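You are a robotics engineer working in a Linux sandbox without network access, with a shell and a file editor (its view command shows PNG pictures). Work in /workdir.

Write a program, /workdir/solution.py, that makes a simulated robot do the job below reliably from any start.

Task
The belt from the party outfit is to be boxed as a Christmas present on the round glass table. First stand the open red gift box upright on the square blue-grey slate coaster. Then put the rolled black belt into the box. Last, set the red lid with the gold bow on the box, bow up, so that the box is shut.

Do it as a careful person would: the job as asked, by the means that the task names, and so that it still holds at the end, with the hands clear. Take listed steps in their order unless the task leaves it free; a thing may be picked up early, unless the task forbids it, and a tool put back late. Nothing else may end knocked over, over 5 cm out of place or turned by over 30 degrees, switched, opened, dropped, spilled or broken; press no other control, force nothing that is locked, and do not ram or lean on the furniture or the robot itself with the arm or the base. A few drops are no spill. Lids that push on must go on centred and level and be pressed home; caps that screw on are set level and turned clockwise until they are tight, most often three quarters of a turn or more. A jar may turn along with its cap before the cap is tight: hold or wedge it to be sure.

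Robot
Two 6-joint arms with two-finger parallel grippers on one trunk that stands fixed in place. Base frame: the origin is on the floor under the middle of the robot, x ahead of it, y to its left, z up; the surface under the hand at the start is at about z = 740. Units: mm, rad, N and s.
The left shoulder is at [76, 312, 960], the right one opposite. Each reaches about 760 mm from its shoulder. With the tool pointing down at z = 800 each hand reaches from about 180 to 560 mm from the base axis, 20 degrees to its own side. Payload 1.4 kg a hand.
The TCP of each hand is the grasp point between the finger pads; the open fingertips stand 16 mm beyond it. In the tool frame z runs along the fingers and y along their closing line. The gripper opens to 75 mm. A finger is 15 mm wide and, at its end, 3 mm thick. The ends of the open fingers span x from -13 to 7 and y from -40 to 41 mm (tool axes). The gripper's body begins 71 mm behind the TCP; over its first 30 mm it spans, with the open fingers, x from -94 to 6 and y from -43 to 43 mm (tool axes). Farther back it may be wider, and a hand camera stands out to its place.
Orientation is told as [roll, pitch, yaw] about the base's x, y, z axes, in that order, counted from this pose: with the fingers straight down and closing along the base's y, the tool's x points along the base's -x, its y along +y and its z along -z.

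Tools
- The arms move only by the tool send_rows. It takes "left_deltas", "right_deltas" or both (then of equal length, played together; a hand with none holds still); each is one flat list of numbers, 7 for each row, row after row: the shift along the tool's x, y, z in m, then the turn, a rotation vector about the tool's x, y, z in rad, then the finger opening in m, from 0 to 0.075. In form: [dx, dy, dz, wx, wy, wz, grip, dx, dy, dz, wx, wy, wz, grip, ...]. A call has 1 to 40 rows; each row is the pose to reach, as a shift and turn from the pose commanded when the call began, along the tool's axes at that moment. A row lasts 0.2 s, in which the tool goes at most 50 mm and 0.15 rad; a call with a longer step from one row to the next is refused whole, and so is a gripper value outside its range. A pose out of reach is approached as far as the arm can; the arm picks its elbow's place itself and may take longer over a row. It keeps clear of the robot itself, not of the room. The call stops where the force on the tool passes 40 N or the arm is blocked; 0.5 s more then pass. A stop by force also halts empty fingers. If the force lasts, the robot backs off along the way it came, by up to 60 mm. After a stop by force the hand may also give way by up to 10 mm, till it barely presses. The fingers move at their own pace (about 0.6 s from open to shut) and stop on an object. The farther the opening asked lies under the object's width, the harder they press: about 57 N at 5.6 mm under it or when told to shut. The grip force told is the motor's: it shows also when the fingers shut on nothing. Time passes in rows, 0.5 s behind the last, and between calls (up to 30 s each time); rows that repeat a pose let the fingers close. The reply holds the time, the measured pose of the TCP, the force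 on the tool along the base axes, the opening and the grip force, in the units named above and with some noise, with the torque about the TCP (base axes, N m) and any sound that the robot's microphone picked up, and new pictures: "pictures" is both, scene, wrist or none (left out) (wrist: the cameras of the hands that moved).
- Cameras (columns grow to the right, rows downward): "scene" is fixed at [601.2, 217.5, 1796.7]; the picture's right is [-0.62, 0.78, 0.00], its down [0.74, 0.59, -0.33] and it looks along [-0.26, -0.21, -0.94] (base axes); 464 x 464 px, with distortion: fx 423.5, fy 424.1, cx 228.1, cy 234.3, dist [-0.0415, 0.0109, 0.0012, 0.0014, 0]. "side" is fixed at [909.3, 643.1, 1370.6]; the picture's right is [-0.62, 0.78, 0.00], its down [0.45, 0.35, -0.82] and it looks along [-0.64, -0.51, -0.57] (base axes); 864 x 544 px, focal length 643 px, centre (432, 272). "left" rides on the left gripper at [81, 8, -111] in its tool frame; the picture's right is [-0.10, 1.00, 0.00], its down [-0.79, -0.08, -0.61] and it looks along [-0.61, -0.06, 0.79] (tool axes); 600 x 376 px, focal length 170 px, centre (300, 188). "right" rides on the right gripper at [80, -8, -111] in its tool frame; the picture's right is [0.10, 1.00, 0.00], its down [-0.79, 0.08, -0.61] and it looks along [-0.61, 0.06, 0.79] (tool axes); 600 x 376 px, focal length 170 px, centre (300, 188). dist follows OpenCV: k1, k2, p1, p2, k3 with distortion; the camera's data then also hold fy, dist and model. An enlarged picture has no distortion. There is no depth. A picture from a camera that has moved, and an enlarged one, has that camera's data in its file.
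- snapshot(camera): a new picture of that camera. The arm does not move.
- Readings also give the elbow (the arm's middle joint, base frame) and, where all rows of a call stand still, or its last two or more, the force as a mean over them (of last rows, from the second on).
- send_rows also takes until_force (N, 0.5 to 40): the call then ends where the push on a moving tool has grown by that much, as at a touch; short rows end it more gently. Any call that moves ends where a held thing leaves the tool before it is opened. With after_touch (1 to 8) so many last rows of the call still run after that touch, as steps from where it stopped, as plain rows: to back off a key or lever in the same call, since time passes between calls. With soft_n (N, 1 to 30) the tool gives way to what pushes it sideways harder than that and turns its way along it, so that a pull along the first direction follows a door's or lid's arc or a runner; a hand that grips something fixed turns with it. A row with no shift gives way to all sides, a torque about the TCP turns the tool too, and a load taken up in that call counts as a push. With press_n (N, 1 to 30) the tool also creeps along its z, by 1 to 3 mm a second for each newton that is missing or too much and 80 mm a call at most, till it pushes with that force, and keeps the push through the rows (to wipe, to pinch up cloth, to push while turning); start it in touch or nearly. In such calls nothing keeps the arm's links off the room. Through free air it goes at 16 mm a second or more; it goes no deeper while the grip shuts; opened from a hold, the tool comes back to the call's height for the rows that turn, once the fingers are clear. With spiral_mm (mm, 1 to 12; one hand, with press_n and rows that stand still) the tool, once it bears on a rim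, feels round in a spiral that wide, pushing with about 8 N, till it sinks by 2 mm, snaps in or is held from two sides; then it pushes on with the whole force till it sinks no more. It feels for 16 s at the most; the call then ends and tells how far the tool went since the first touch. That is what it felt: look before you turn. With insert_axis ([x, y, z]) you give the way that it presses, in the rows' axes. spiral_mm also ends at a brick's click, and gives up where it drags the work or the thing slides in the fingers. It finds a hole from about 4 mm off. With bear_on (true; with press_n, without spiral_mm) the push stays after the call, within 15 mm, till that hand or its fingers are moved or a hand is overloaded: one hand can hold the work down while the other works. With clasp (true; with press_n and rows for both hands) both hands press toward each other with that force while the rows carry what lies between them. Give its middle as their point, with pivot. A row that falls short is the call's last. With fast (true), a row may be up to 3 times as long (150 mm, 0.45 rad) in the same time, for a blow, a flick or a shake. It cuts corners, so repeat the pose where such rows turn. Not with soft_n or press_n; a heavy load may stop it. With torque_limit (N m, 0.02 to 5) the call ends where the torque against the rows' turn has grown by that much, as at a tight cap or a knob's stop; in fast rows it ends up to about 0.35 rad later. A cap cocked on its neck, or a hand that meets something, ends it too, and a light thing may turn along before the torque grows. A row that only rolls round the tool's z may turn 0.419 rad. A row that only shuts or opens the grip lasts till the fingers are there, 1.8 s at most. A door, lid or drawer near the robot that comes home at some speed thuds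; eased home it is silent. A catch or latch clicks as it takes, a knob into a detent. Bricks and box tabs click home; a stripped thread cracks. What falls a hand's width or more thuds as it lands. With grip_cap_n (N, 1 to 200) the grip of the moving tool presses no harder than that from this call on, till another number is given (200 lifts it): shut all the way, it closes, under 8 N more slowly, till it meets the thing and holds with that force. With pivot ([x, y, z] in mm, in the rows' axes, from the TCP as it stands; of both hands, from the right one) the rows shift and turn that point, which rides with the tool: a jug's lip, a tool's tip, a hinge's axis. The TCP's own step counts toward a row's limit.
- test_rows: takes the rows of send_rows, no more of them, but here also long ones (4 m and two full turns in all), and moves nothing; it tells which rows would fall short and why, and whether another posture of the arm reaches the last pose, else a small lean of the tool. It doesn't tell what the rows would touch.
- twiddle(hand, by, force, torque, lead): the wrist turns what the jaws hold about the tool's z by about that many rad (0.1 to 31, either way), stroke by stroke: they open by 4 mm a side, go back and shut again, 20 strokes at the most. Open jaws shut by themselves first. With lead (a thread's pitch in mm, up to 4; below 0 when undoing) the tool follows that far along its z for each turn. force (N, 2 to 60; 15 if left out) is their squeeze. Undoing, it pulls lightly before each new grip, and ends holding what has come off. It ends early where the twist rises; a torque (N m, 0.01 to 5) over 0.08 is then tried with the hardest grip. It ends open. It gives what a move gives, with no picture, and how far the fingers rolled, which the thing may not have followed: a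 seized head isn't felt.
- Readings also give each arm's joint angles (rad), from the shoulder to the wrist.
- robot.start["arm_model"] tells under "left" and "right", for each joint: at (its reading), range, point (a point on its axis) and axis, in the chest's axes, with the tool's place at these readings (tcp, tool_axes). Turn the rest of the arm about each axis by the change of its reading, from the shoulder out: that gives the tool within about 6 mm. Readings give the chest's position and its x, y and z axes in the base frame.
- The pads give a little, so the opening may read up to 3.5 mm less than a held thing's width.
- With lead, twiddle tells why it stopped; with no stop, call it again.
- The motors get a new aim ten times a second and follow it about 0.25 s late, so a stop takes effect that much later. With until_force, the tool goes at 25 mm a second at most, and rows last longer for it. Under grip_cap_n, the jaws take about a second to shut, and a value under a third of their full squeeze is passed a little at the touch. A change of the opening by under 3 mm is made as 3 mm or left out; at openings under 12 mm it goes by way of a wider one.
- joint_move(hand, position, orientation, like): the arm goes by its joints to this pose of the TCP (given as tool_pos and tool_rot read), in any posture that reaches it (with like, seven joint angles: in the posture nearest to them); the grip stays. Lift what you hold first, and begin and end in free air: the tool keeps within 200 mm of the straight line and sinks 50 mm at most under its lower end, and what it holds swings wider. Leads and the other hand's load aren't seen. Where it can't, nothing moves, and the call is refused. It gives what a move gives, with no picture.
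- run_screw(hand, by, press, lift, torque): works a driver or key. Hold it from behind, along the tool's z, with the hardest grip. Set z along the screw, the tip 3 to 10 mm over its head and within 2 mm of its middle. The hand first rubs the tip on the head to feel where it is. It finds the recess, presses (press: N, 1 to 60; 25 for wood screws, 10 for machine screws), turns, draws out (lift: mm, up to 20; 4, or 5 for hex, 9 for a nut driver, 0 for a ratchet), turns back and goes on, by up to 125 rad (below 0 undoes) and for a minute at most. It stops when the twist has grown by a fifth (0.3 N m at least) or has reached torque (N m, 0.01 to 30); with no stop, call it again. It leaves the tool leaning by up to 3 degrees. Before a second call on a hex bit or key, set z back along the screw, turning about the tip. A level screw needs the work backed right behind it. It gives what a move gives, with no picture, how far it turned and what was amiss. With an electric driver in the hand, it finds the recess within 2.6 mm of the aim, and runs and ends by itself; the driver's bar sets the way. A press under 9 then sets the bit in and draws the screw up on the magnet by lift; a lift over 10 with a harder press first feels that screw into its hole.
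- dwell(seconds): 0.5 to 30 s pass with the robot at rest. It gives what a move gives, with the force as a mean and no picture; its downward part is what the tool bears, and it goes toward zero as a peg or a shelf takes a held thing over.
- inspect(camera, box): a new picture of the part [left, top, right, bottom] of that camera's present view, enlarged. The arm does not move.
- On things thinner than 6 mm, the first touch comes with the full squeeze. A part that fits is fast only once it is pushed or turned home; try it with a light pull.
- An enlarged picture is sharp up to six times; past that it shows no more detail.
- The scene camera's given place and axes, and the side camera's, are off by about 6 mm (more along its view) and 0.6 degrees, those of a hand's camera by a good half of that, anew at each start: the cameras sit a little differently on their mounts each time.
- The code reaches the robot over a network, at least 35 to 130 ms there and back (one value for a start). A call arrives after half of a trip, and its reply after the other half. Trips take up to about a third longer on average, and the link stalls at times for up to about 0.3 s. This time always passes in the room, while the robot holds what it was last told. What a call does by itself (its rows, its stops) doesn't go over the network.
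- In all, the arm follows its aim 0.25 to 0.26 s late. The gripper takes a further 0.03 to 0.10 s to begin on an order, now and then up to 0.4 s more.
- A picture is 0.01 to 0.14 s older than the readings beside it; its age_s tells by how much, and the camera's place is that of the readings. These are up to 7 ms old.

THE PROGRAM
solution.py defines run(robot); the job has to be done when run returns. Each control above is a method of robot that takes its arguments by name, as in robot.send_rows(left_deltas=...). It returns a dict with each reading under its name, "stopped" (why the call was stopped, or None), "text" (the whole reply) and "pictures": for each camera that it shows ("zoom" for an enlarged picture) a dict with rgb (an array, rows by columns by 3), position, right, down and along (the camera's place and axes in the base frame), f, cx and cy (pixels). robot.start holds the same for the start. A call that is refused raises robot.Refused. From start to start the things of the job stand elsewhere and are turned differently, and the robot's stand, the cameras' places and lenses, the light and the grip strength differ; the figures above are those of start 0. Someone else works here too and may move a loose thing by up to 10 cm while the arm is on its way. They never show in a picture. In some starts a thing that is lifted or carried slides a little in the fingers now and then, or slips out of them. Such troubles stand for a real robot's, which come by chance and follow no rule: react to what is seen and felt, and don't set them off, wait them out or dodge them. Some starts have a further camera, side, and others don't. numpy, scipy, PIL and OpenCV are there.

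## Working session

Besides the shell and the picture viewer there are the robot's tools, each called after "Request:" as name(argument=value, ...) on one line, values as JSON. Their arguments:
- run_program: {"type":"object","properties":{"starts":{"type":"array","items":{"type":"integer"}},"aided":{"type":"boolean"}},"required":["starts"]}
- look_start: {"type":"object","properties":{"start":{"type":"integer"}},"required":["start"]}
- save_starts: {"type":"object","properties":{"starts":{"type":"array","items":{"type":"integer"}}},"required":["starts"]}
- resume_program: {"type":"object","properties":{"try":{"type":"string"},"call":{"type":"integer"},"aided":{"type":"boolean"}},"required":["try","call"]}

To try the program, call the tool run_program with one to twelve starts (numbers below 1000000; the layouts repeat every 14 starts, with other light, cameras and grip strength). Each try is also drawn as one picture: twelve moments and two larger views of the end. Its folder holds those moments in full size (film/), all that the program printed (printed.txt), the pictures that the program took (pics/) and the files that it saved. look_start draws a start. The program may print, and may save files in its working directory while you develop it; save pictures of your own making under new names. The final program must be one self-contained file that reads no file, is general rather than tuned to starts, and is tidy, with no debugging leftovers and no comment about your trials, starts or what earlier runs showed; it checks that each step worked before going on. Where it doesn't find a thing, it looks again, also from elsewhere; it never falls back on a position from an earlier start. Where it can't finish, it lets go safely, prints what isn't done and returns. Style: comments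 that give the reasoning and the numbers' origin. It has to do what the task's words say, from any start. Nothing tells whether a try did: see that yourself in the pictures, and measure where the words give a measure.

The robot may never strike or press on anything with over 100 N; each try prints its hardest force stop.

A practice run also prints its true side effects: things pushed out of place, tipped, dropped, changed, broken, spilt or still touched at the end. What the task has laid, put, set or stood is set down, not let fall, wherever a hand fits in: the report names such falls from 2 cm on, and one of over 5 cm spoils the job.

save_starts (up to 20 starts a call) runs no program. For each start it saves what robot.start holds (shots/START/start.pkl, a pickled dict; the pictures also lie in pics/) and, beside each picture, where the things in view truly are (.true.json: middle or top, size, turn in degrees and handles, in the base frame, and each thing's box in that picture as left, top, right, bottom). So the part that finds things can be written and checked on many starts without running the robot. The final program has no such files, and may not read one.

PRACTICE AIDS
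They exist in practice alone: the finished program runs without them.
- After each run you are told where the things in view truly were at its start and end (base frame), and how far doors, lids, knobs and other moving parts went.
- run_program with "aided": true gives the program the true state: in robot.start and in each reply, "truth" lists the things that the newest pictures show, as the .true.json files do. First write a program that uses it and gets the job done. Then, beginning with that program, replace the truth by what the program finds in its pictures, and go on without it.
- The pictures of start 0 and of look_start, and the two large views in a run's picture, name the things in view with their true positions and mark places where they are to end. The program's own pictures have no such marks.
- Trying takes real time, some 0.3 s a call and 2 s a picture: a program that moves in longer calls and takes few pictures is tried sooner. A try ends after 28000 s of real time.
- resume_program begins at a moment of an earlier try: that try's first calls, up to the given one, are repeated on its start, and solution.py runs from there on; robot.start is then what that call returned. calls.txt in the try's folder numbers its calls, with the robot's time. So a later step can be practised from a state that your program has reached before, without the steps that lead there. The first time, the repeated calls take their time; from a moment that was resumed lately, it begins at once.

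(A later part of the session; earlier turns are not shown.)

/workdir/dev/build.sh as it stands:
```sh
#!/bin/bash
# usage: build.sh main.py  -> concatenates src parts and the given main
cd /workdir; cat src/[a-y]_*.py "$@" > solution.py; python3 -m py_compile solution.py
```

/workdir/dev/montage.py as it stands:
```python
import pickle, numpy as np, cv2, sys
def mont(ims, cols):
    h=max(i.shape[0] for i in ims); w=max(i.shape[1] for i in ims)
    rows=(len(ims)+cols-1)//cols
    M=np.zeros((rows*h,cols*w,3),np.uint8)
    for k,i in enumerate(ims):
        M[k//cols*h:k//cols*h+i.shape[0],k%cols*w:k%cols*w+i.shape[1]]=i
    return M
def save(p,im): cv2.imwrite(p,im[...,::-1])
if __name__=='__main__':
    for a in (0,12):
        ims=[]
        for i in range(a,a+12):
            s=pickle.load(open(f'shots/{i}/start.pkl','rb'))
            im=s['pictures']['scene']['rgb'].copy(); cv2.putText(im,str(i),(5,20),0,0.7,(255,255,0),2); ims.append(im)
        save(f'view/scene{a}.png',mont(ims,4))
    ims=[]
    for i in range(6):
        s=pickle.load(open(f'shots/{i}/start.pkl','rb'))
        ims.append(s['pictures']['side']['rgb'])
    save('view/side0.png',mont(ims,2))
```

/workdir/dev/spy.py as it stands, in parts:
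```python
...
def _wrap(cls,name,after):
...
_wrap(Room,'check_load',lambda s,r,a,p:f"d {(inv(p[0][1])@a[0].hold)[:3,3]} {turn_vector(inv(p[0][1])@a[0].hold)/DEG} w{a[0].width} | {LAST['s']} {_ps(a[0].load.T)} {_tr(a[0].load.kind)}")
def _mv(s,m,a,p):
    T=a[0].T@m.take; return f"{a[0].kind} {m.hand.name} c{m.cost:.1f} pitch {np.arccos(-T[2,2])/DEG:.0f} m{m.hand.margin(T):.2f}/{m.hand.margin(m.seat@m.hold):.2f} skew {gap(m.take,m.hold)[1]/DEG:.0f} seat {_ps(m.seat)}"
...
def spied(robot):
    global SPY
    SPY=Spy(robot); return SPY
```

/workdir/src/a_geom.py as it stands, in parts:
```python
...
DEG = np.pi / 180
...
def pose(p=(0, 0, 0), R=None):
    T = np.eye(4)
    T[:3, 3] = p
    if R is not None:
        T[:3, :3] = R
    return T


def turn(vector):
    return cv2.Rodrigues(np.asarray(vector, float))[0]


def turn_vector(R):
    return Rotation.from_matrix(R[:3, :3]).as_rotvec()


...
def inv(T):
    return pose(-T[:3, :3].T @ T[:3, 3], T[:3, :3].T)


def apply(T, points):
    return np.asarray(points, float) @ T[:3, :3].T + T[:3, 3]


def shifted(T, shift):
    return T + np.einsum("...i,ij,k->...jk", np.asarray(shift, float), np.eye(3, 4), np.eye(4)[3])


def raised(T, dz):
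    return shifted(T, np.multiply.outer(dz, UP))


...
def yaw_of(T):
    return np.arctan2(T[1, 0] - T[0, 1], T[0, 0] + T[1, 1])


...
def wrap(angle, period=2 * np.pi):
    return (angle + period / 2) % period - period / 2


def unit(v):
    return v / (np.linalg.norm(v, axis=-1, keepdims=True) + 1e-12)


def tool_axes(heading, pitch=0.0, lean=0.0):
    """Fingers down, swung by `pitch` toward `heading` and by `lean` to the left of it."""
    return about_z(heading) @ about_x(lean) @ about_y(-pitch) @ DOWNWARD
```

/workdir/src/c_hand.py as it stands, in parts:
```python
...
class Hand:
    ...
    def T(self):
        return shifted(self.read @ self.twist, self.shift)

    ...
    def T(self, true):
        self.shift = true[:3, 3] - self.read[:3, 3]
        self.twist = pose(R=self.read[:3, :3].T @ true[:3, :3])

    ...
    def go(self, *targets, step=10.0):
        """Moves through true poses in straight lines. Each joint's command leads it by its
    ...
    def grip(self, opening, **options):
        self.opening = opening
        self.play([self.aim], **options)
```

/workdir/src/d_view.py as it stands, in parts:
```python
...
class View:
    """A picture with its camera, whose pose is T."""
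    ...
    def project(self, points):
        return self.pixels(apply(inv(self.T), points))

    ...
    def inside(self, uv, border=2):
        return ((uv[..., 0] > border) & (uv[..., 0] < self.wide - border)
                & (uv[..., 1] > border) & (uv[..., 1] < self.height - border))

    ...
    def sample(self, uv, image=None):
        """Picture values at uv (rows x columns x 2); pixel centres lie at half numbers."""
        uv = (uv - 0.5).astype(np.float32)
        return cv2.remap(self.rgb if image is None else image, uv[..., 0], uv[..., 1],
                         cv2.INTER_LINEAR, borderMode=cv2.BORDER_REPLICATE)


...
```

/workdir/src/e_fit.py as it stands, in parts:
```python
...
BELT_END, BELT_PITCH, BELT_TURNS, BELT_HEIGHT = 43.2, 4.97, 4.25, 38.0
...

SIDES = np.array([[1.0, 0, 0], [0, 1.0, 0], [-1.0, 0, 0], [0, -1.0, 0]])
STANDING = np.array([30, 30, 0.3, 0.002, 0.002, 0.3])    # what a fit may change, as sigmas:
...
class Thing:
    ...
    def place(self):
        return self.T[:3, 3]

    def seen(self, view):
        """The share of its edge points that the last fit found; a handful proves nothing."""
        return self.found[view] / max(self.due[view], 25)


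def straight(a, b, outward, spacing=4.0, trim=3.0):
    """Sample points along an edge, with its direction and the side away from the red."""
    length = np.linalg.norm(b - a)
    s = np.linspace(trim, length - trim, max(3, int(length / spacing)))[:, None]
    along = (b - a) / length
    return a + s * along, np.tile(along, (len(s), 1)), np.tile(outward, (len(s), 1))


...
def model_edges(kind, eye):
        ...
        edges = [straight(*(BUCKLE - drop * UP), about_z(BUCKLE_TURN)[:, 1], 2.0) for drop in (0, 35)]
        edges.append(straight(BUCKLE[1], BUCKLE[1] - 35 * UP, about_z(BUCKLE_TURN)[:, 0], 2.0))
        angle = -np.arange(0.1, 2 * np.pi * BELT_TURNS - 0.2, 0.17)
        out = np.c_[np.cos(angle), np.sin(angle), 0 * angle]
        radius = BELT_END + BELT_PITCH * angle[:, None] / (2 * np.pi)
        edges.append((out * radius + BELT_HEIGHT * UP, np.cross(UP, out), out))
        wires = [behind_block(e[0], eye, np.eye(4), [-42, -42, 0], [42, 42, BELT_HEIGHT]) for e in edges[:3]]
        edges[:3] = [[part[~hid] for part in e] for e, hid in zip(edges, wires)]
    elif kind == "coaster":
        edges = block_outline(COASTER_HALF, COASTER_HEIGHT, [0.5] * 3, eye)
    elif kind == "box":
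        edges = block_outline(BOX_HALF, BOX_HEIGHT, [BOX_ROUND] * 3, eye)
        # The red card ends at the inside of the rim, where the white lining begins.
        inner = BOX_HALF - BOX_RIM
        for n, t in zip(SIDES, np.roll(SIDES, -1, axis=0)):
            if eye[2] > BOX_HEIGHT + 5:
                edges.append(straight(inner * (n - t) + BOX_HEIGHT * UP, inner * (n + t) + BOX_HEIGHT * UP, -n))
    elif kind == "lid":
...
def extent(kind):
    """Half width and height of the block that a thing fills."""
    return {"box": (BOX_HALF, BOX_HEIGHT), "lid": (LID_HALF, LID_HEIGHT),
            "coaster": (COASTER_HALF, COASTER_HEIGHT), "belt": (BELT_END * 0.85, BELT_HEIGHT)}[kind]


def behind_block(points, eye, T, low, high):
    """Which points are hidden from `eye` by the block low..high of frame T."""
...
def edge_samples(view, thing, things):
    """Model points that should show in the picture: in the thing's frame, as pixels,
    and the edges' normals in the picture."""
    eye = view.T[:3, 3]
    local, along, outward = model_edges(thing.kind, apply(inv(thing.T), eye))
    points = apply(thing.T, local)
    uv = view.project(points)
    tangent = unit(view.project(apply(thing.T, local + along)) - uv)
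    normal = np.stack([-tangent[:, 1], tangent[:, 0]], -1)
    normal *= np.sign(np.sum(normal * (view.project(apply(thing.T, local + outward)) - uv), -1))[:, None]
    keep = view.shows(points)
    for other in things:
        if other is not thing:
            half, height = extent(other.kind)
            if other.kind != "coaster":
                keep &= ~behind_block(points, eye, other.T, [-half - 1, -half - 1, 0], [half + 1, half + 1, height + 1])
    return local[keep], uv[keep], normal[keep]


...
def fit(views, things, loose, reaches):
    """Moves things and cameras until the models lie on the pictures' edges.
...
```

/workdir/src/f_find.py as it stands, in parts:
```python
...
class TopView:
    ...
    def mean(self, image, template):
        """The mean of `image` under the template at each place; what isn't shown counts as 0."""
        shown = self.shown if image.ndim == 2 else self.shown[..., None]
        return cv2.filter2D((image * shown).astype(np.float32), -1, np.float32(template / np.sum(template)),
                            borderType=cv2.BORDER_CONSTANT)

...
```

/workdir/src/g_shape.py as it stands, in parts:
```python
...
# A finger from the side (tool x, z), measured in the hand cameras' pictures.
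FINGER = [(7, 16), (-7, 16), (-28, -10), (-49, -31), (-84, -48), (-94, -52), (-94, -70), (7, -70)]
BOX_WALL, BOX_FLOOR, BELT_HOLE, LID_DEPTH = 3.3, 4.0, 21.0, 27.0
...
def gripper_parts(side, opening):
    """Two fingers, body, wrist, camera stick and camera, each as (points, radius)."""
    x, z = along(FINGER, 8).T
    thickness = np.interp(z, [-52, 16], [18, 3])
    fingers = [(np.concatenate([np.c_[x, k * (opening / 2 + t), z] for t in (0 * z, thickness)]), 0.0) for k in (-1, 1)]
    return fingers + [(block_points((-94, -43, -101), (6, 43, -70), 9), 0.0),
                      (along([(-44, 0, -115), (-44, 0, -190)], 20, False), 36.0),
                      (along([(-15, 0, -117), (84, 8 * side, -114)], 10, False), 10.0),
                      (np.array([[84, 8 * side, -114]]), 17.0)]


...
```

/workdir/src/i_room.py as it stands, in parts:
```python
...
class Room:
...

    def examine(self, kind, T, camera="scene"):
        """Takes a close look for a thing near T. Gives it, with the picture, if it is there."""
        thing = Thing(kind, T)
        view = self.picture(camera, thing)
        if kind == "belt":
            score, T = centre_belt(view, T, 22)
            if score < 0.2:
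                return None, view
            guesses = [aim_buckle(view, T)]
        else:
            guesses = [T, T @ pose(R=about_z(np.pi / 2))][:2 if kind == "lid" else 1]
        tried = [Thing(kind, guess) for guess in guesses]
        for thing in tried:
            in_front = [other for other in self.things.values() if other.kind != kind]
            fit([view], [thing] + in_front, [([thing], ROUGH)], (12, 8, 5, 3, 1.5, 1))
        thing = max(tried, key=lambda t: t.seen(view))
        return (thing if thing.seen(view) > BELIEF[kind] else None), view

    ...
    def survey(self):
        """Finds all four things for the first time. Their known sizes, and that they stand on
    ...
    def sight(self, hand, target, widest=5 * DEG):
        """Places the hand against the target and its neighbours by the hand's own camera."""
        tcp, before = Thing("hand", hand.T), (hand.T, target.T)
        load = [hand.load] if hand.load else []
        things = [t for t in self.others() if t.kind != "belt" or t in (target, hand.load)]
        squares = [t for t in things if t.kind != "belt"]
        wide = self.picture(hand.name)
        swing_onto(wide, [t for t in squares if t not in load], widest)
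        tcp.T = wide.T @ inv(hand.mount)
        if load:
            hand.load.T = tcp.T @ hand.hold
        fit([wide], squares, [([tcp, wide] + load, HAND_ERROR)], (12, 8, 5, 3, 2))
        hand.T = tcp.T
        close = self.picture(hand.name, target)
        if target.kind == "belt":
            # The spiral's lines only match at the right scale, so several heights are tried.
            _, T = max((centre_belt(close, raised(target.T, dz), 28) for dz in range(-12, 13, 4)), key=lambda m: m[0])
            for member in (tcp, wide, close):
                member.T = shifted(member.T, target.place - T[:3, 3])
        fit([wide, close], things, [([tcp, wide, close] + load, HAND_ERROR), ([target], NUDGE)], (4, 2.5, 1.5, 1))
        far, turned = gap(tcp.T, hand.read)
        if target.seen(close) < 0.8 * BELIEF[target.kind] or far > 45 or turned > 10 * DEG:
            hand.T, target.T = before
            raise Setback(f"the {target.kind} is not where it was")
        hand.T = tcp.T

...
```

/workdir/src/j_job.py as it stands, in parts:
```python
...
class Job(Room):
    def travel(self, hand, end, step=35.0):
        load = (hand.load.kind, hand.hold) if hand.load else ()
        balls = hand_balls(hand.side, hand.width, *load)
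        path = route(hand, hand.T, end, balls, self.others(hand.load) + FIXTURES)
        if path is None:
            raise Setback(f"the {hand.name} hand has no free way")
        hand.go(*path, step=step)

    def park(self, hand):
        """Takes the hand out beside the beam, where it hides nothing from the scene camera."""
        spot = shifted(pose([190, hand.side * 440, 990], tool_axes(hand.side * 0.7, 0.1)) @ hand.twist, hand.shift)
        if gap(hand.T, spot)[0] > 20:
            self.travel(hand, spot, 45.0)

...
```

View /workdir/view/z.png

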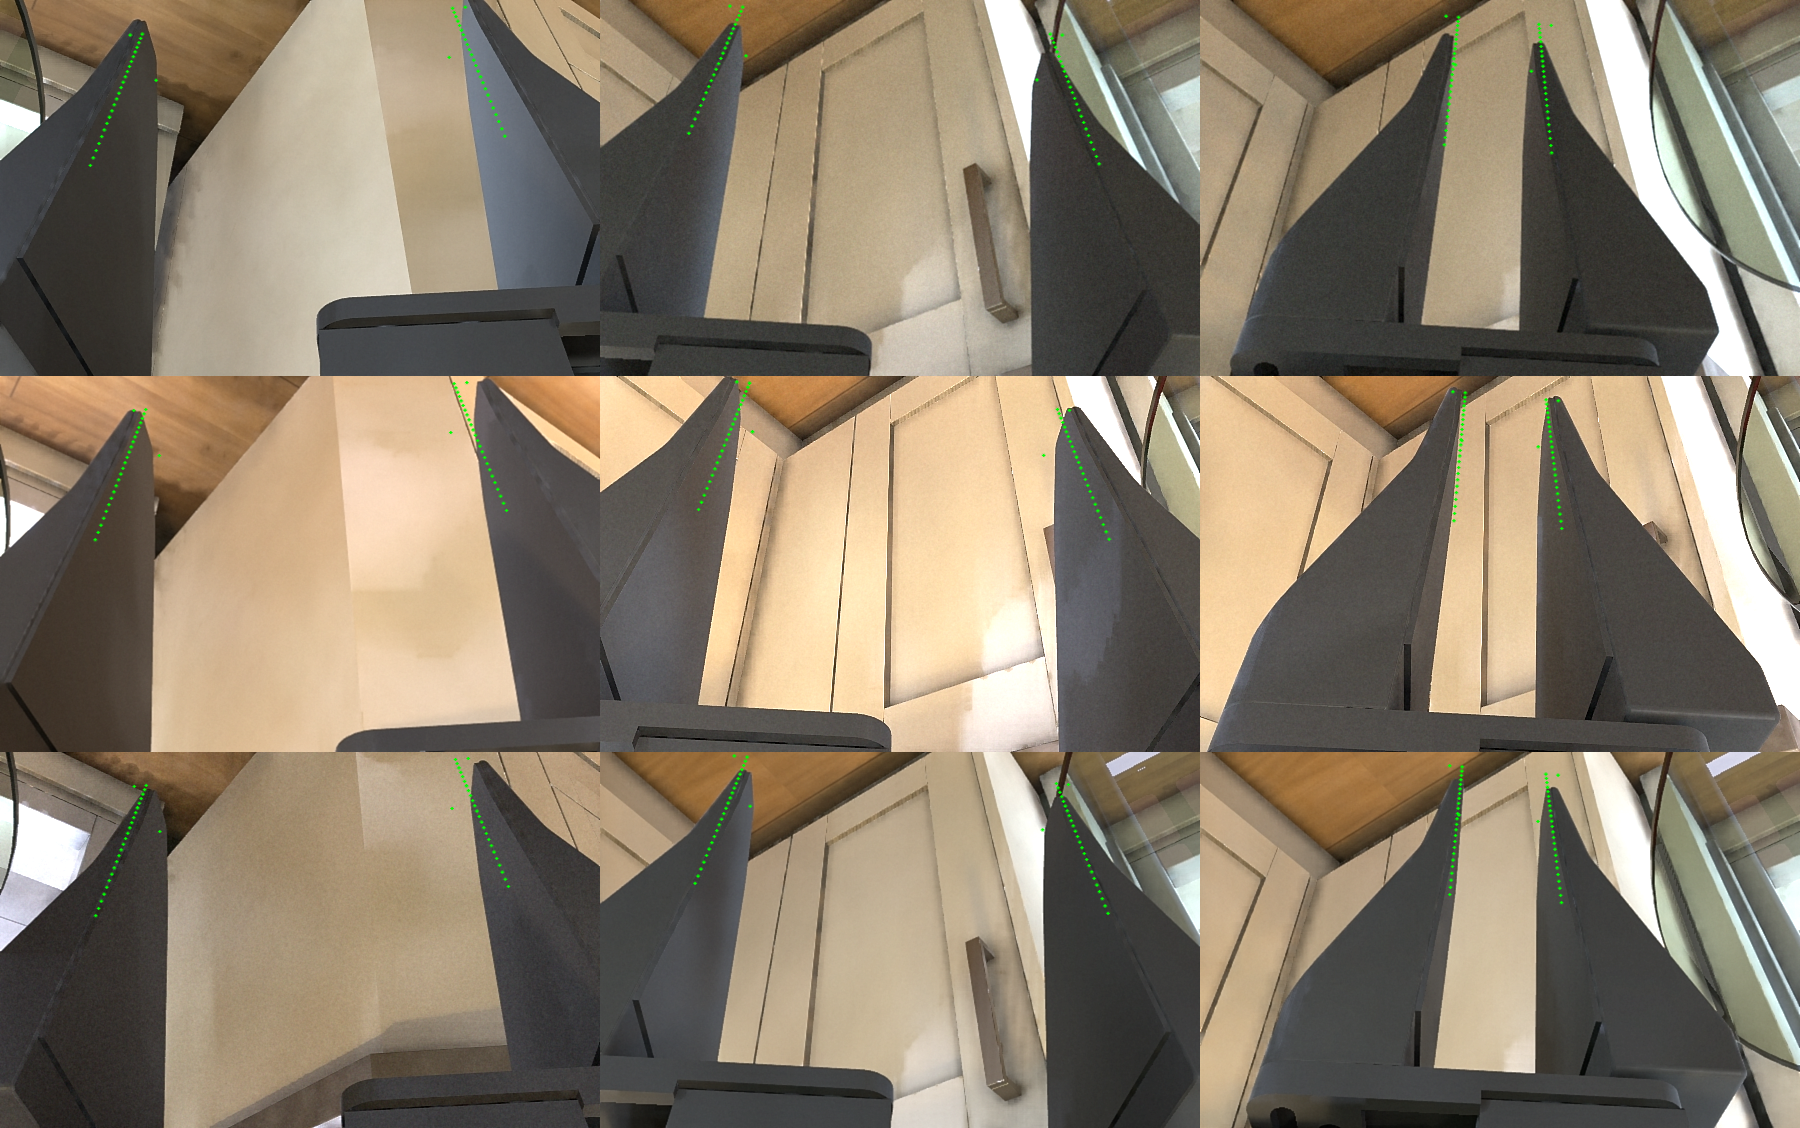

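```bash
cd /workdir && cat > dev/k3.py <<'EOF'
exec(open('/workdir/dev/lib.py').read())
from scipy.optimize import least_squares
data=[]
for i in range(12):
    D=pickle.load(open(f'runs/013_start{i}/fing.pkl','rb'))
    for n in ('left','right'):
        vs=[]
        for w in (75,20):
            d=D[n,w]; v=View(d['pic']); v.T=d['mount'].copy(); v.w=d['w']; vs.append(v)
        data.append((i,n,d['mount'],vs))
v=data[1][3][1]
def back(u,depth=None):
    r=v.T[:3,:3]@np.r_[(np.array(u)-v.centre)/v.f,1]
    if depth is None: depth=(v.w/2-v.T[1,3])/r[1]
    return v.T[:3,3]+r*depth-[0,v.w/2,0]
segs=np.array([[back((344,48),146),back((370,106),136)],[back((380,121),134),back((470,234),105)],[back((330,56),149),back((323,140),152)],[back((322,170),153),back((320,300),150)]])
segs[2:,:,1]=0
print(segs)
def pts(segs,w):
    out=[]
    for k,(a,b) in enumerate(segs):
        for s in (-1,1):
            P=(np.linspace(a,b,10)+[0,w/2,0])*[1,s,1]; out.append((k,s,P))
    return out
def measure(v,segs,reach):
    M=[]
    for k,s,P in pts(segs,v.w):
        uv=v.project(P); t=unit(uv[-1]-uv[0]); n=np.array([-t[1],t[0]]); n*=np.sign(n[0])*s*(1 if k<2 else -1)
        st=np.arange(-reach,reach+.1,.5); line=uv[:,None]+st[None,:,None]*n
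        L=np.log(v.sample(line).mean(-1)+10); g=ndimage.gaussian_filter1d(L,2,axis=1,order=1)
        sc=np.minimum(g,.04+.1*g)*(1-.5*(st/reach)**2)*v.inside(line); j=sc.argmax(1)
        M.append((uv+st[j][:,None]*n,n,sc.max(1)>0.012))
    return M
X=np.zeros((24,6)); SIG=np.array([3.5]*3+[.006]*3)
def cam(m,x): return pose(m[:3,3]+x[:3],turn(x[3:])@m[:3,:3])
def res(c,x,segs,Ms):
    r=[]
    for v,M in zip(data[c][3],Ms):
        v.T=cam(data[c][2],x)
        for (k,s,P),(mk,n,ok) in zip(pts(segs,v.w),M): r.append(((mk-v.project(P))@n)*ok)
    return np.concatenate(r)
for it,reach in enumerate((30,24,16,12,8,6,5,4,3,3)):
    Ms=[]
    for c in range(24):
        for v in data[c][3]: v.T=cam(data[c][2],X[c])
        Ms.append([measure(v,segs,reach) for v in data[c][3]])
    def f(p):
        S=p[:24].reshape(4,2,3); XX=p[24:].reshape(24,6)
        d=unit(segs[:,1]-segs[:,0])[:,None]
        r=np.concatenate([res(c,XX[c],S,Ms[c]) for c in range(24)]); sc=reach/4
        return np.concatenate([np.sign(r)*np.sqrt(np.log1p((r/sc)**2))*sc/2,(XX/SIG).ravel(),np.sum((S-segs)*d,-1).ravel()*10,(S-segs).ravel()*.1])
    sp=np.zeros((24*160+144+8+24,168),bool); sp[:,:24]=1
    for c in range(24): sp[c*160:(c+1)*160,24+6*c:30+6*c]=1
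    sp[3840:3984,24:]=np.eye(144)
    o=least_squares(f,np.r_[segs.ravel(),X.ravel()],jac_sparsity=sp,x_scale=np.r_[np.ones(24),np.tile(SIG,24)],max_nfev=8)
    segs=o.x[:24].reshape(4,2,3); X=o.x[24:].reshape(24,6)
    print(reach,np.median(np.abs(o.fun[:3840]))*2,X[:,:3].mean(0),X[:,:3].std(0),flush=True)
print(segs); 
for c in range(24): print(data[c][:2],X[c,:3],X[c,3:]/DEG)
ims=[]
for c in (0,3,11,14):
    for v in data[c][3]:
        v.T=cam(data[c][2],X[c]); im=np.clip(v.rgb*1.5,0,255).astype(np.uint8).copy()
        for k,s,P in pts(segs,v.w):
            for u in v.project(P): cv2.circle(im,(int((u[0]-.5)*16),int((u[1]-.5)*16)),16,(0,255,0),-1,cv2.LINE_AA,4)
        ims.append(im)
save('view/z.png',mont(ims,3))
EOF
time python3 dev/k3.py
```

```text
[[[  2.84   1.61  12.05]
  [ -1.58   7.24  -4.4 ]]

 [[ -2.78   9.36  -8.01]
  [  1.3   20.91 -42.38]]

 [[ -0.67   0.    13.36]
  [-19.19   0.     2.9 ]]

 [[-25.89   0.    -1.01]
  [-49.38   0.   -22.98]]]
30 0.5739946956068104 [-1.73 -0.08  0.44] [3.89 1.77 2.88]
24 0.35050251141524735 [-0.08  0.03 -0.03] [3.73 1.77 3.25]
16 0.29341474324890493 [-0.    0.03  0.  ] [3.76 1.83 3.26]
12 0.23379883423700204 [-0.01  0.04  0.01] [3.76 1.85 3.28]
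8 0.10096565422350502 [-0.01  0.03  0.01] [3.77 1.84 3.28]
6 0.049644740276067245 [-0.01  0.02  0.  ] [3.76 1.84 3.26]
5 0.03280338602612203 [-0.01  0.01  0.  ] [3.76 1.85 3.25]
4 0.029380054211308057 [-0.01  0.02  0.  ] [3.75 1.85 3.23]
3 0.029118840276299573 [-0.    0.02 -0.  ] [3.75 1.83 3.2 ]
3 0.01792563979770173 [-0.    0.02  0.  ] [3.74 1.84 3.2 ]
[[[  6.67   2.99  11.82]
  [  6.56   6.33  -6.46]]

 [[  7.15   5.26  -8.75]
  [  6.29  19.88 -42.56]]

 [[ -2.03   0.19  15.95]
  [-16.85   0.01  -0.06]]

 [[-21.58   0.37  -5.4 ]
  [-43.23   1.83 -29.26]]]
(0, 'left') [-4.78 -1.38 -1.49] [ 0.29 -0.07  0.04]
(0, 'right') [ 4.73  0.85 -2.28] [ 0.09  0.01 -0.12]
(1, 'left') [-6.31 -2.91  7.71] [-0.22 -0.08  0.14]
(1, 'right') [-5.61  0.66  5.39] [ 0.01 -0.16 -0.07]
(2, 'left') [-2.24 -0.14  0.69] [-0.13  0.02  0.02]
(2, 'right') [0.39 1.81 2.41] [-0.07  0.06  0.11]
(3, 'left') [-2.51  4.1   2.81] [ 0.07  0.08 -0.12]
(3, 'right') [ 6.99 -2.52 -6.22] [-0.04  0.09  0.17]
(4, 'left') [-2.44 -2.63 -1.22] [ 0.41  0.08 -0.24]
(4, 'right') [ 3.09  0.53 -1.05] [ 0.12  0.02 -0.07]
(5, 'left') [-1.52 -3.54  1.31] [-0.08 -0.02  0.01]
(5, 'right') [ 3.37 -0.6  -2.86] [0.03 0.07 0.08]
(6, 'left') [ 1.25  0.09 -3.78] [ 0.45 -0.07 -0.13]
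(6, 'right') [ 2.08 -1.41 -3.17] [ 0.14 -0.08 -0.1 ]
(7, 'left') [1.79 0.62 1.56] [-0.05  0.15 -0.13]
(7, 'right') [ 0.64 -0.26  4.05] [-0.08  0.05 -0.  ]
(8, 'left') [ 6.97 -0.79 -3.85] [ 0.3   0.14 -0.06]
(8, 'right') [-3.44  1.78  1.02] [-0.32  0.15  0.26]
(9, 'left') [ 5.37 -0.03 -3.88] [ 0.2   0.05 -0.24]
(9, 'right') [-1.88  2.26 -0.57] [ 0.33 -0.08 -0.2 ]
(10, 'left') [-3.69 -0.85 -0.2 ] [-0.16 -0.1  -0.06]
(10, 'right') [0.88 2.44 0.69] [0.08 0.03 0.12]
(11, 'left') [0.41 0.3  2.95] [-0.19 -0.25 -0.  ]
(11, 'right') [-3.64  2.21  0.01] [-0.19 -0.08  0.04]
real	0m37.250s
user	0m36.255s
sys	0m0.152s
```

View /workdir/view/z.png

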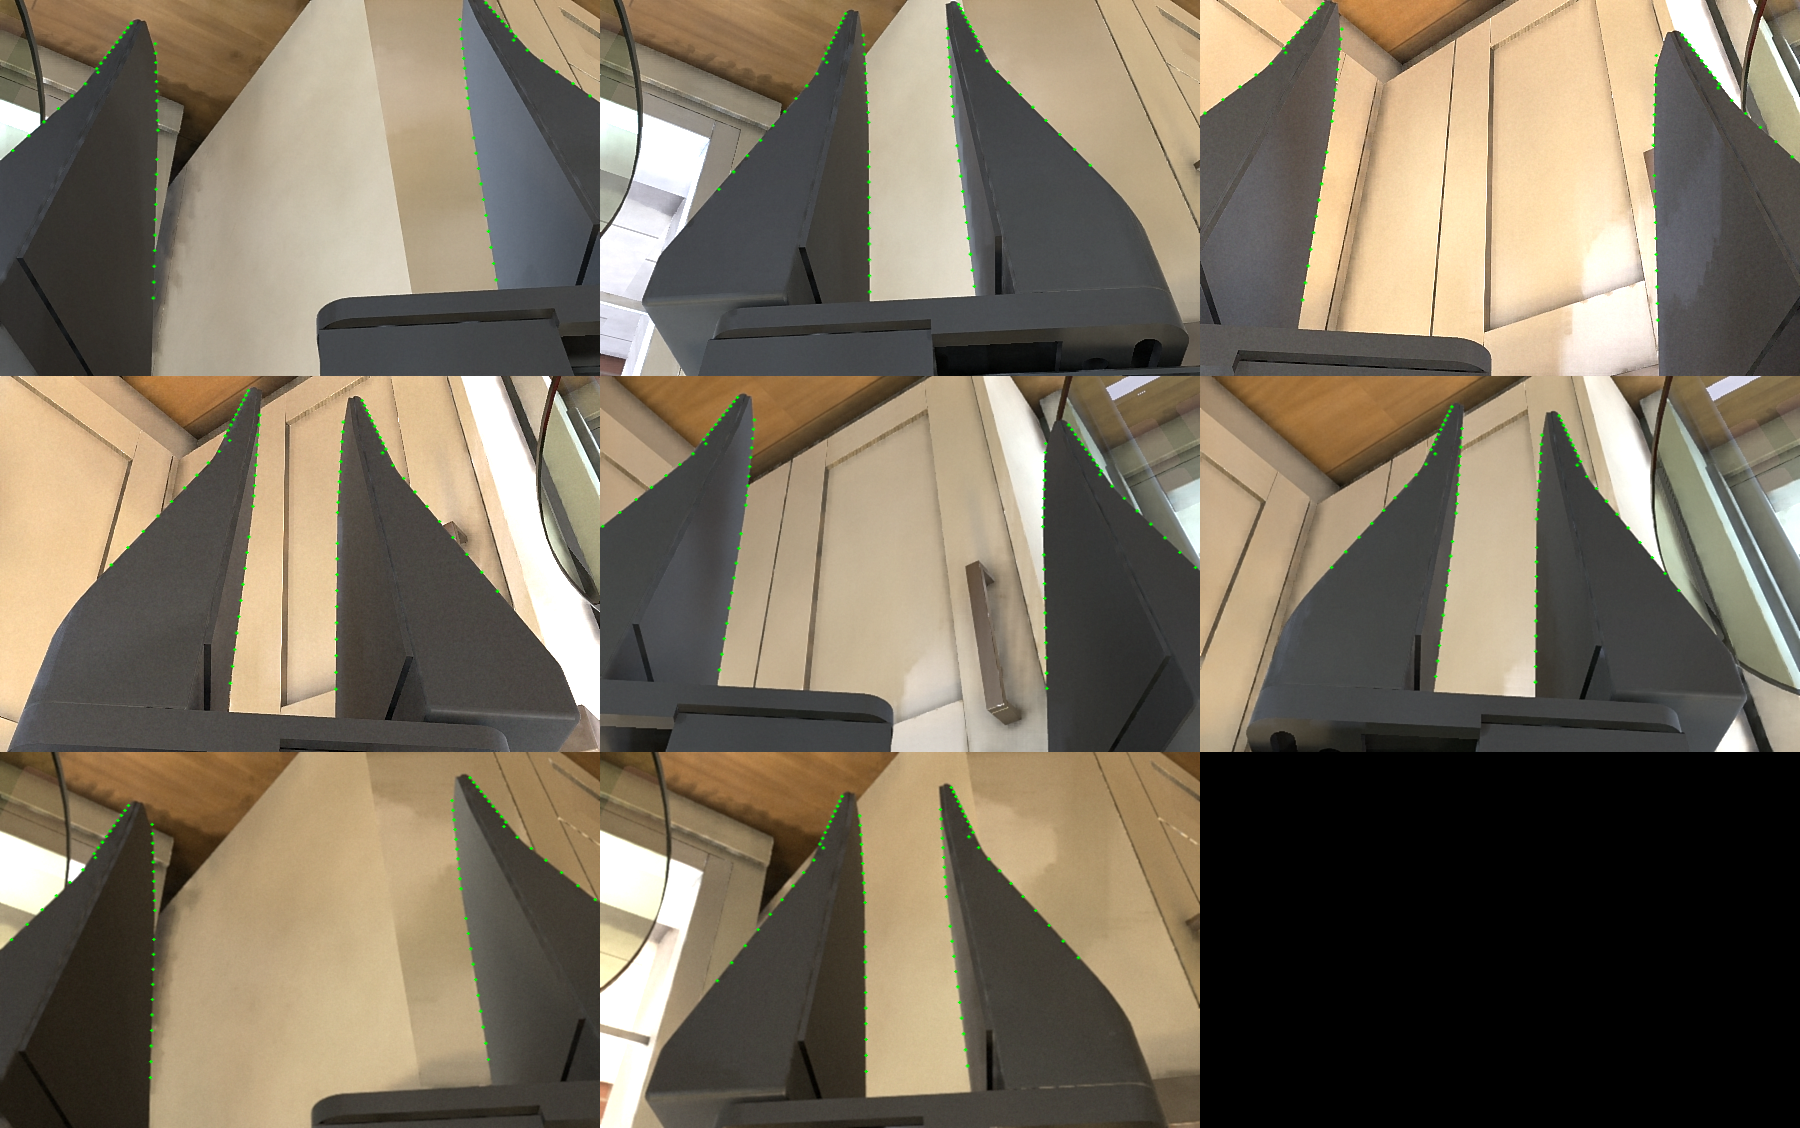

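```bash
cd /workdir && python3 - <<'EOF'
s=open('src/e_fit.py').read()
s=s.replace('''SIDES = np''','''# A finger's outline as its own hand's camera sees it, from the pad's plane outward (tool
# frame): two lines on its back, two on its front edge. Triangulated from pictures.
FINGER_LINES = np.array([[[6.7, 2.99, 11.8], [6.6, 6.33, -6.5]], [[7.15, 5.26, -8.75], [6.3, 19.88, -42.56]],
                         [[-2.0, 0.19, 15.95], [-16.85, 0.01, -0.1]], [[-21.6, 0.37, -5.4], [-43.2, 1.83, -29.3]]])
FINGER_GAP = 20.0

SIDES = np''')
s=s.replace('''    elif kind == "coaster":
        edges = block''','''    elif kind == "fingers":
        edges = [straight(*(line + [0, FINGER_GAP / 2, 0]) * [1, side, 1], SIDES[1] * side * (1 if k < 2 else -1), 2.0, 1.0)
                 for k, line in enumerate(FINGER_LINES) for side in (-1, 1)]
    elif kind == "coaster":
        edges = block''')
s=s.replace('''    elif kind == "coaster":
        slope =''','''    elif kind == "fingers":
        slope = ndimage.gaussian_filter1d(np.log(colour.mean(-1) + 10), 2.0, axis=1, order=1)
        fitting, least = np.minimum(slope, 0.04 + 0.1 * slope), 0.012
    elif kind == "coaster":
        slope =''')
open('src/e_fit.py','w').write(s)
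s=open('src/g_shape.py').read()
s=s.replace('[(7, 16), (-7, 16), (-28, -10), (-49, -31), (-84, -48), (-94, -52), (-94, -70), (7, -70)]','[(7, 16), (-3, 16), (-46, -30), (-84, -48), (-94, -52), (-94, -70), (7, -70)]')
s=s.replace('''    thickness = np.interp(z, [-52, 16], [18, 3])
''','''    thickness = np.interp(z, [-46, -7, 16], [22, 6.5, 3]) * np.interp(x, [-45, -10], [0.6, 1.0])
''')
open('src/g_shape.py','w').write(s)
s=open('src/i_room.py').read()
s=s.replace('''NUDGE =''','''MOUNT_ERROR = np.array([4, 3, 4, 0.006, 0.006, 0.006])
NUDGE =''')
s=s.replace('''    def examine(''','''    def check_mount(self, hand):
        """A hand's camera sits some millimetres off its given place; the fingers show by how much."""
        hand.grip(FINGER_GAP)
        lens, fingers = self.lenses[hand.name], Thing("fingers", pose())
        lens.T = hand.mount
        u, v = lens.project(np.array([7.0, 0.0, 16.0]))
        box = [int(u - 80), int(v - 22), int(u + 80), int(v + 78)]
        view = View(self.robot.inspect(camera=hand.name, box=box)["pictures"]["zoom"])
        view.T = hand.mount
        fit([view], [fingers], [([view], MOUNT_ERROR)], (8, 6, 4, 3, 2, 1, 1))
        if fingers.seen(view) > 0.6:
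            hand.mount = view.T

    def examine(''')
open('src/i_room.py','w').write(s)
EOF
cat > dev/k4.py <<'EOF'
exec(open('/workdir/dev/lib.py').read())
for i in range(12):
    D=pickle.load(open(f'runs/013_start{i}/fing.pkl','rb'))
    for n in ('left','right'):
        d=D[n,20]; v=View(d['pic']); v.T=d['mount'].copy(); f=Thing('fingers',pose())
        sp=fit([v],[f],[([v],MOUNT_ERROR)],(8,6,4,3,2,1,1))
        print(i,n,d['w'],v.T[:3,3]-d['mount'][:3,3],turn_vector(v.T@inv(d['mount']))/DEG,round(f.seen(v),2),sp[0,:3], (d['mount']@inv(v.T))[:3,3])
EOF
python3 dev/k4.py
```

```text
0 left 20.4 [-5.96 -1.68  0.46] [ 0.19 -0.03  0.  ] 0.95 [0.94 0.64 1.56] [ 6.02  2.05 -0.39]
0 right 19.6 [ 5.35  0.79 -2.93] [ 0.03  0.03 -0.07] 0.97 [1.1  0.63 1.66] [-5.42 -0.85  2.88]
1 left 19.7 [-4.5  -2.41  4.  ] [ 0.   -0.06  0.12] 0.87 [0.98 0.71 1.69] [ 4.6   2.58 -3.92]
1 right 19.7 [-3.77  0.42  1.83] [ 0.01 -0.04 -0.07] 0.95 [0.95 0.59 1.55] [ 3.84 -0.5  -1.77]
2 left 19.9 [-1.94 -0.12  0.41] [-0.1  -0.02 -0.01] 0.97 [0.95 0.59 1.46] [ 1.97 -0.09 -0.4 ]
2 right 20.2 [0.07 1.84 2.79] [-0.04  0.06  0.06] 0.96 [1.01 0.6  1.55] [-0.18 -1.83 -2.88]
3 left 20.0 [-2.44  4.03  2.83] [ 0.04  0.04 -0.14] 0.94 [0.98 0.6  1.55] [ 2.4  -4.14 -2.87]
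3 right 20.0 [ 5.66 -2.38 -3.85] [-0.01  0.1   0.11] 0.97 [1.17 0.63 1.8 ] [-5.83  2.52  3.7 ]
4 left 19.9 [-2.06 -2.59 -1.5 ] [ 0.31 -0.01 -0.14] 0.96 [1.   0.62 1.63] [2.09 3.01 1.53]
4 right 20.1 [2.17 0.56 0.49] [ 0.07  0.04 -0.06] 0.97 [0.98 0.59 1.48] [-2.26 -0.51 -0.56]
5 left 19.9 [-1.23 -3.39  0.84] [-0.03 -0.02  0.05] 0.95 [0.94 0.59 1.47] [ 1.27  3.4  -0.81]
5 right 20.3 [ 2.01 -0.4  -0.63] [0.02 0.07 0.09] 0.96 [0.98 0.61 1.53] [-2.13  0.56  0.53]
6 left 19.6 [ 1.73 -0.14 -4.08] [ 0.2  -0.03 -0.04] 0.95 [1.17 0.71 1.92] [-1.67  0.48  4.14]
6 right 20.2 [ 0.65 -1.21 -1.13] [ 0.07  0.05 -0.01] 0.92 [1.05 0.61 1.65] [-0.75  1.33  1.05]
7 left 19.9 [1.65 0.66 2.06] [-0.03  0.1  -0.1 ] 0.97 [0.98 0.6  1.52] [-1.82 -0.87 -2.21]
7 right 19.9 [ 1.25 -0.32  3.13] [-0.08  0.03  0.  ] 0.96 [0.96 0.59 1.46] [-1.31  0.17 -3.17]
8 left 19.6 [ 7.15 -0.88 -3.37] [0.15 0.09 0.  ] 0.93 [1.24 0.68 1.93] [-7.34  1.19  3.25]
8 right 19.6 [-1.87  1.64 -1.01] [-0.25  0.    0.15] 0.96 [0.97 0.63 1.57] [ 1.87 -1.93  1.03]
9 left 19.9 [ 4.2  -0.08 -1.93] [ 0.12  0.07 -0.12] 0.94 [1.09 0.62 1.7 ] [-4.33  0.13  1.84]
9 right 20.2 [-2.31  2.23  0.03] [ 0.23 -0.05 -0.15] 0.95 [1.   0.61 1.59] [ 2.39 -1.99  0.01]
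10 left 20.4 [-4.63 -0.84  1.06] [-0.12 -0.05 -0.03] 0.96 [0.93 0.6  1.49] [ 4.72  0.58 -1.02]
10 right 20.0 [0.89 2.24 0.77] [0.04 0.03 0.04] 0.96 [0.98 0.6  1.52] [-0.94 -2.12 -0.82]
11 left 20.2 [0.36 0.33 2.3 ] [-0.14 -0.05 -0.03] 0.96 [0.97 0.6  1.51] [-0.26 -0.64 -2.25]
11 right 19.8 [-2.46  2.07 -2.01] [-0.16 -0.06 -0.01] 0.92 [1.01 0.61 1.64] [ 2.58 -2.41  2.11]
```

```bash
cd /workdir && python3 - <<'EOF'
s=open('src/e_fit.py').read()
s=s.replace('''FINGER_GAP = 20.0
''','')
s=s.replace('''    elif kind == "fingers":
        edges = [straight(*(line + [0, FINGER_GAP / 2, 0]) * [1, side, 1], SIDES[1] * side * (1 if k < 2 else -1), 2.0, 1.0)
                 for k, line in enumerate(FINGER_LINES) for side in (-1, 1)]
''','''    elif kind == "finger":
        edges = [straight(*line, out * SIDES[1], 1.2, 1.0) for line, out in zip(FINGER_LINES, (1, 1, -1, -1))]
''').replace('kind == "fingers"','kind == "finger"')
s=s.replace('''        if other is not thing:
            half, height = extent(other.kind)
            if other.kind != "coaster":
                keep &= ~behind_block(points, eye, other.T, [-half - 1, -half - 1, 0], [half + 1, half + 1, height + 1])
''','''        if other is not thing and other.kind in ("box", "lid", "belt"):
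            half, height = extent(other.kind)
            keep &= ~behind_block(points, eye, other.T, [-half - 1, -half - 1, 0], [half + 1, half + 1, height + 1])
''')
open('src/e_fit.py','w').write(s)
s=open('src/i_room.py').read()
a=s.index('        hand.grip(FINGER_GAP)'); b=s.index('    def examine(')
s=s[:a]+'''        hand.grip(60.0)
        lens = self.lenses[hand.name]
        lens.T = hand.mount
        u, v = lens.project(np.array([7.0, 0.0, 16.0]))
        box = [int(u - 100), int(v - 30), int(u + 100), int(v + 95)]
        view = View(self.robot.inspect(camera=hand.name, box=box)["pictures"]["zoom"])
        view.T = hand.mount
        fingers = [Thing("finger", pose([0, side * hand.width / 2, 0], np.diag([1, side, 1]))) for side in (-1, 1)]
        fit([view], fingers, [([view], MOUNT_ERROR)], (8, 6, 4, 3, 2, 1, 1))
        if min(finger.seen(view) for finger in fingers) > 0.5:
            hand.mount = view.T

'''+s[b:]
open('src/i_room.py','w').write(s)
s=open('dev/spy.py').read()
s=s.replace("def _mv(","_wrap(Room,'check_mount',lambda s,r,a,p:f\"{a[0].name} {a[0].mount[:3,3]-[80.5,8*a[0].side,-111]} | {LAST['s']}\")\ndef _mv(")
open('dev/spy.py','w').write(s)
EOF
cat > dev/k4.py <<'EOF'
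exec(open('/workdir/dev/lib.py').read())
for i in range(8):
    D=pickle.load(open(f'runs/013_start{i}/fing.pkl','rb'))
    for n in ('left','right'):
        o=f'{i} {n:5}'
        for w in (75,20):
            d=D[n,w]; v=View(d['pic']); v.T=d['mount'].copy(); f=[Thing("finger", pose([0, side * d['w'] / 2, 0], np.diag([1, side, 1]))) for side in (-1, 1)]
            sp=fit([v],f,[([v],MOUNT_ERROR)],(8,6,4,3,2,1,1))
            o+=f" | {d['w']} {apply(d['mount']@inv(v.T),[0,0,16])-[0,0,16]} {f[0].seen(v):.2f} {f[1].seen(v):.2f}"
        print(o)
EOF
python3 dev/k4.py
```

```text
0 left  | 75.0 [4.91 2.09 1.55] 0.95 0.99 | 20.4 [4.9  2.03 1.57] 0.93 0.97
0 right | 75.0 [-4.88 -0.83  2.44] 0.86 0.99 | 19.6 [-4.4 -0.9  1.5] 0.98 0.98
1 left  | 75.0 [ 6.5   2.66 -7.76] 0.90 0.97 | 19.7 [ 5.9   2.64 -6.45] 0.80 0.96
1 right | 75.0 [ 5.87 -0.77 -5.14] 0.97 0.97 | 19.7 [ 5.08 -0.62 -3.84] 0.94 0.98
2 left  | 75.0 [ 2.26 -0.14 -0.88] 0.81 0.97 | 19.9 [ 2.33 -0.09 -0.99] 0.98 0.97
2 right | 75.0 [-0.54 -1.78 -2.43] 0.97 0.93 | 20.2 [-0.71 -1.81 -2.2 ] 0.97 0.98
3 left  | 74.9 [ 2.38 -4.12 -3.03] 0.97 0.98 | 20.0 [ 2.5  -4.08 -3.17] 0.91 0.97
3 right | 74.9 [-7.28  2.75  6.28] 0.86 1.00 | 20.0 [-6.5   2.57  4.86] 0.96 0.99
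4 left  | 75.0 [2.32 3.08 1.02] 0.86 0.97 | 19.9 [2.35 3.19 1.11] 0.98 0.97
4 right | 75.0 [-3.23 -0.33  1.03] 0.96 0.98 | 20.1 [-2.65 -0.45  0.03] 0.98 0.98
5 left  | 75.0 [ 1.52  3.36 -1.34] 0.88 0.97 | 19.9 [ 1.65  3.4  -1.45] 0.98 0.96
5 right | 75.0 [-3.54  0.8   2.85] 0.88 0.98 | 20.3 [-3.27  0.69  2.27] 0.96 0.98
6 left  | 75.0 [-1.1   0.72  4.18] 0.98 0.96 | 19.6 [-1.07  0.71  3.66] 0.98 0.97
6 right | 75.0 [-1.97  1.5   3.08] 0.99 0.94 | 20.2 [-1.49  1.43  2.17] 0.84 0.98
7 left  | 74.9 [-2.12 -0.97 -1.79] 0.99 0.97 | 19.9 [-1.49 -0.84 -2.83] 0.97 0.97
7 right | 74.9 [-0.79  0.08 -4.12] 0.99 0.99 | 19.9 [-0.91  0.1  -3.85] 0.97 0.98
```

```bash
cd /workdir && python3 - <<'EOF'
s=open('src/i_room.py').read()
s=s.replace('''            for member in (tcp, wide, close):
                member.T = shifted(member.T, target.place - T[:3, 3])
''','''            for member in (tcp, wide, close):
                member.T = raised(member.T, target.place[2] - T[2, 3])
            target.T = raised(T, target.place[2] - T[2, 3])
''')
open('src/i_room.py','w').write(s)
EOF
cat > dev/m3.py <<'EOF'
def run(robot):
    global VERBOSE
    import pickle
    VERBOSE=False
    job=Job(spied(robot))
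    for h in job.hands.values(): job.park(h)
    h=job.hands['right']; job.check_mount(h)
    job.survey()
    belt=job.things['belt']
    d=belt.place-h.chain.base; hd=np.arctan2(d[1],d[0]); hd+=wrap(yaw_of(belt.T)-hd,np.pi/2); A=tool_axes(hd,8*DEG)
    h.grip(0); TIP=np.array([2,0,16.])
    job.travel(h,pose(belt.place+[0,0,90],A)); job.sight(h,belt,12*DEG)
    pts=[(x,y) for y in np.arange(-20,21,5) for x in np.arange(-20,21,5) if np.hypot(x,y)<21]
    out=[]
    for k,p in enumerate(pts):
        def at(z): return pose(apply(belt.T,[*p,z])-A@TIP,A)
        h.go(raised(h.T,max(0,at(48)[2,3]-h.T[2,3])),at(48),at(42))
        try: job.sight(h,belt,2*DEG)
        except Setback: pass
        for z in (39,35,31,27,23,19):
            h.go(at(z)); e=h.T[2,3]-at(z)[2,3]
            if e>3.5: break
        ok=True
        try: job.sight(h,belt,2*DEG)
        except Setback: ok=False
        out.append((p,z,inv(belt.T)@h.T,ok,h.force))
        pickle.dump(out,open('probe.pkl','wb'))
EOF
dev/build.sh dev/spy.py dev/m3.py
```

```text
(no output)
```

Request:
run_program(starts=[1,2], aided=true)

```text
start 1: the program crashed; ended at 6 s after 4 calls; force stops 0; side effects: none; picture: runs/014_start1/film.png
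truly, at the start (base frame, mm): gift box middle [549.0, 232.0, 788.0], turned 158.0 degrees; slate coaster middle [361.0, 90.0, 742.0], turned 49.0 degrees; rolled belt middle [428.0, -119.0, 759.0], turned 116.0 degrees; gift box top [549.0, 232.0, 744.0], turned 158.0 degrees; gift box lid middle [631.0, -112.0, 766.0], turned -24.0 degrees
truly, at the end (base frame, mm): gift box middle [549.0, 232.0, 788.0], turned 158.0 degrees; slate coaster middle [361.0, 90.0, 742.0], turned 49.0 degrees; rolled belt middle [428.0, -119.0, 759.0], turned 116.0 degrees; gift box top [549.0, 232.0, 744.0], turned 158.0 degrees; gift box lid middle [631.0, -112.0, 766.0], turned -24.0 degrees
Traceback (most recent call last):
  File "solution.py", line 1277, in run
    h=job.hands['right']; job.check_mount(h)
                          ~~~~~~~~~~~~~~~^^^
  File "solution.py", line 1249, in g
    try: r=f(s,*a,**k)
           ~^^^^^^^^^^
  File "solution.py", line 998, in check_mount
    fit([view], fingers, [([view], MOUNT_ERROR)], (8, 6, 4, 3, 2, 1, 1))
    ~~~^^^^^^^^^^^^^^^^^^^^^^^^^^^^^^^^^^^^^^^^^^^^^^^^^^^^^^^^^^^^^^^^^
  File "solution.py", line 1240, in fit
    for v in views: _draw(v,things,_tb.extract_stack()[-2].name)
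                    ~~~~~^^^^^^^^^^^^^^^^^^^^^^^^^^^^^^^^^^^^^^^
  File "solution.py", line 1231, in _draw
    cv2.imwrite(f'o{view.n:03d}.jpg',im[...,::-1],[cv2.IMWRITE_JPEG_QUALITY,88])
                    ^^^^^^
AttributeError: 'View' object has no attribute 'n'

start 2: the program crashed; ended at 6 s after 4 calls; force stops 0; side effects: none; picture: runs/014_start2/film.png
truly, at the start (base frame, mm): gift box middle [580.0, 236.0, 788.0], turned 127.0 degrees; slate coaster middle [463.0, 52.0, 742.0], turned 61.0 degrees; rolled belt middle [467.0, -235.0, 759.0], turned -113.0 degrees; gift box top [580.0, 236.0, 744.0], turned 127.0 degrees; gift box lid middle [701.0, -30.0, 766.0], turned -139.0 degrees
truly, at the end (base frame, mm): gift box middle [580.0, 236.0, 788.0], turned 127.0 degrees; slate coaster middle [463.0, 52.0, 742.0], turned 61.0 degrees; rolled belt middle [467.0, -235.0, 759.0], turned -113.0 degrees; gift box top [580.0, 236.0, 744.0], turned 127.0 degrees; gift box lid middle [701.0, -30.0, 766.0], turned -139.0 degrees
Traceback (most recent call last):
  File "solution.py", line 1277, in run
    h=job.hands['right']; job.check_mount(h)
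                          ~~~~~~~~~~~~~~~^^^
  File "solution.py", line 1249, in g
    try: r=f(s,*a,**k)
           ~^^^^^^^^^^
  File "solution.py", line 998, in check_mount
    fit([view], fingers, [([view], MOUNT_ERROR)], (8, 6, 4, 3, 2, 1, 1))
    ~~~^^^^^^^^^^^^^^^^^^^^^^^^^^^^^^^^^^^^^^^^^^^^^^^^^^^^^^^^^^^^^^^^^
  File "solution.py", line 1240, in fit
    for v in views: _draw(v,things,_tb.extract_stack()[-2].name)
                    ~~~~~^^^^^^^^^^^^^^^^^^^^^^^^^^^^^^^^^^^^^^^
  File "solution.py", line 1231, in _draw
    cv2.imwrite(f'o{view.n:03d}.jpg',im[...,::-1],[cv2.IMWRITE_JPEG_QUALITY,88])
                    ^^^^^^
AttributeError: 'View' object has no attribute 'n'
```

```bash
cd /workdir; cat > dev/k5.py <<'EOF'
exec(open('/workdir/dev/lib.py').read())
ims=[]
for f in sorted(glob.glob(f'runs/{sys.argv[1]}*/probe.pkl')):
    im=np.full((700,700,3),255,np.uint8); S=12
    px=lambda p:(int(350+S*p[0]),int(350-S*p[1]))
    a=-np.arange(0,2*np.pi*4.25,.05); r=BELT_END+BELT_PITCH*a/2/np.pi
    cv2.polylines(im,[np.int32([px(p) for p in np.c_[r*np.cos(a),r*np.sin(a)]])],False,(200,200,200),20)
    for p,z,T,ok,F in pickle.load(open(f,'rb')):
        c=apply(T,[2,0,16]); q=apply(T,[[6.6,3,16],[6.6,-3,16],[-2.5,-3,16],[-2.5,3,16]])
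        col=(220,0,0) if c[2]>35 else (0,160,0) if c[2]<24 else (0,0,255)
        cv2.polylines(im,[np.int32([px(x) for x in q])],True,col,1 if c[2]>35 else 2)
        cv2.putText(im,f'{c[2]:.0f}'+('' if ok else '?'),(px(c)[0]-10,px(c)[1]+5),0,.5,col,1)
    cv2.putText(im,f,(5,20),0,.6,(0,0,0),1); ims.append(im)
save('view/z.png',mont(ims,2))
EOF
python3 dev/k5.py 014
```

```text
Traceback (most recent call last):
  File "/workdir/dev/k5.py", line 14, in <module>
    save('view/z.png',mont(ims,2))
                      ~~~~^^^^^^^
  File "/workdir/dev/montage.py", line 3, in mont
    h=max(i.shape[0] for i in ims); w=max(i.shape[1] for i in ims)
ValueError: max() iterable argument is empty
```

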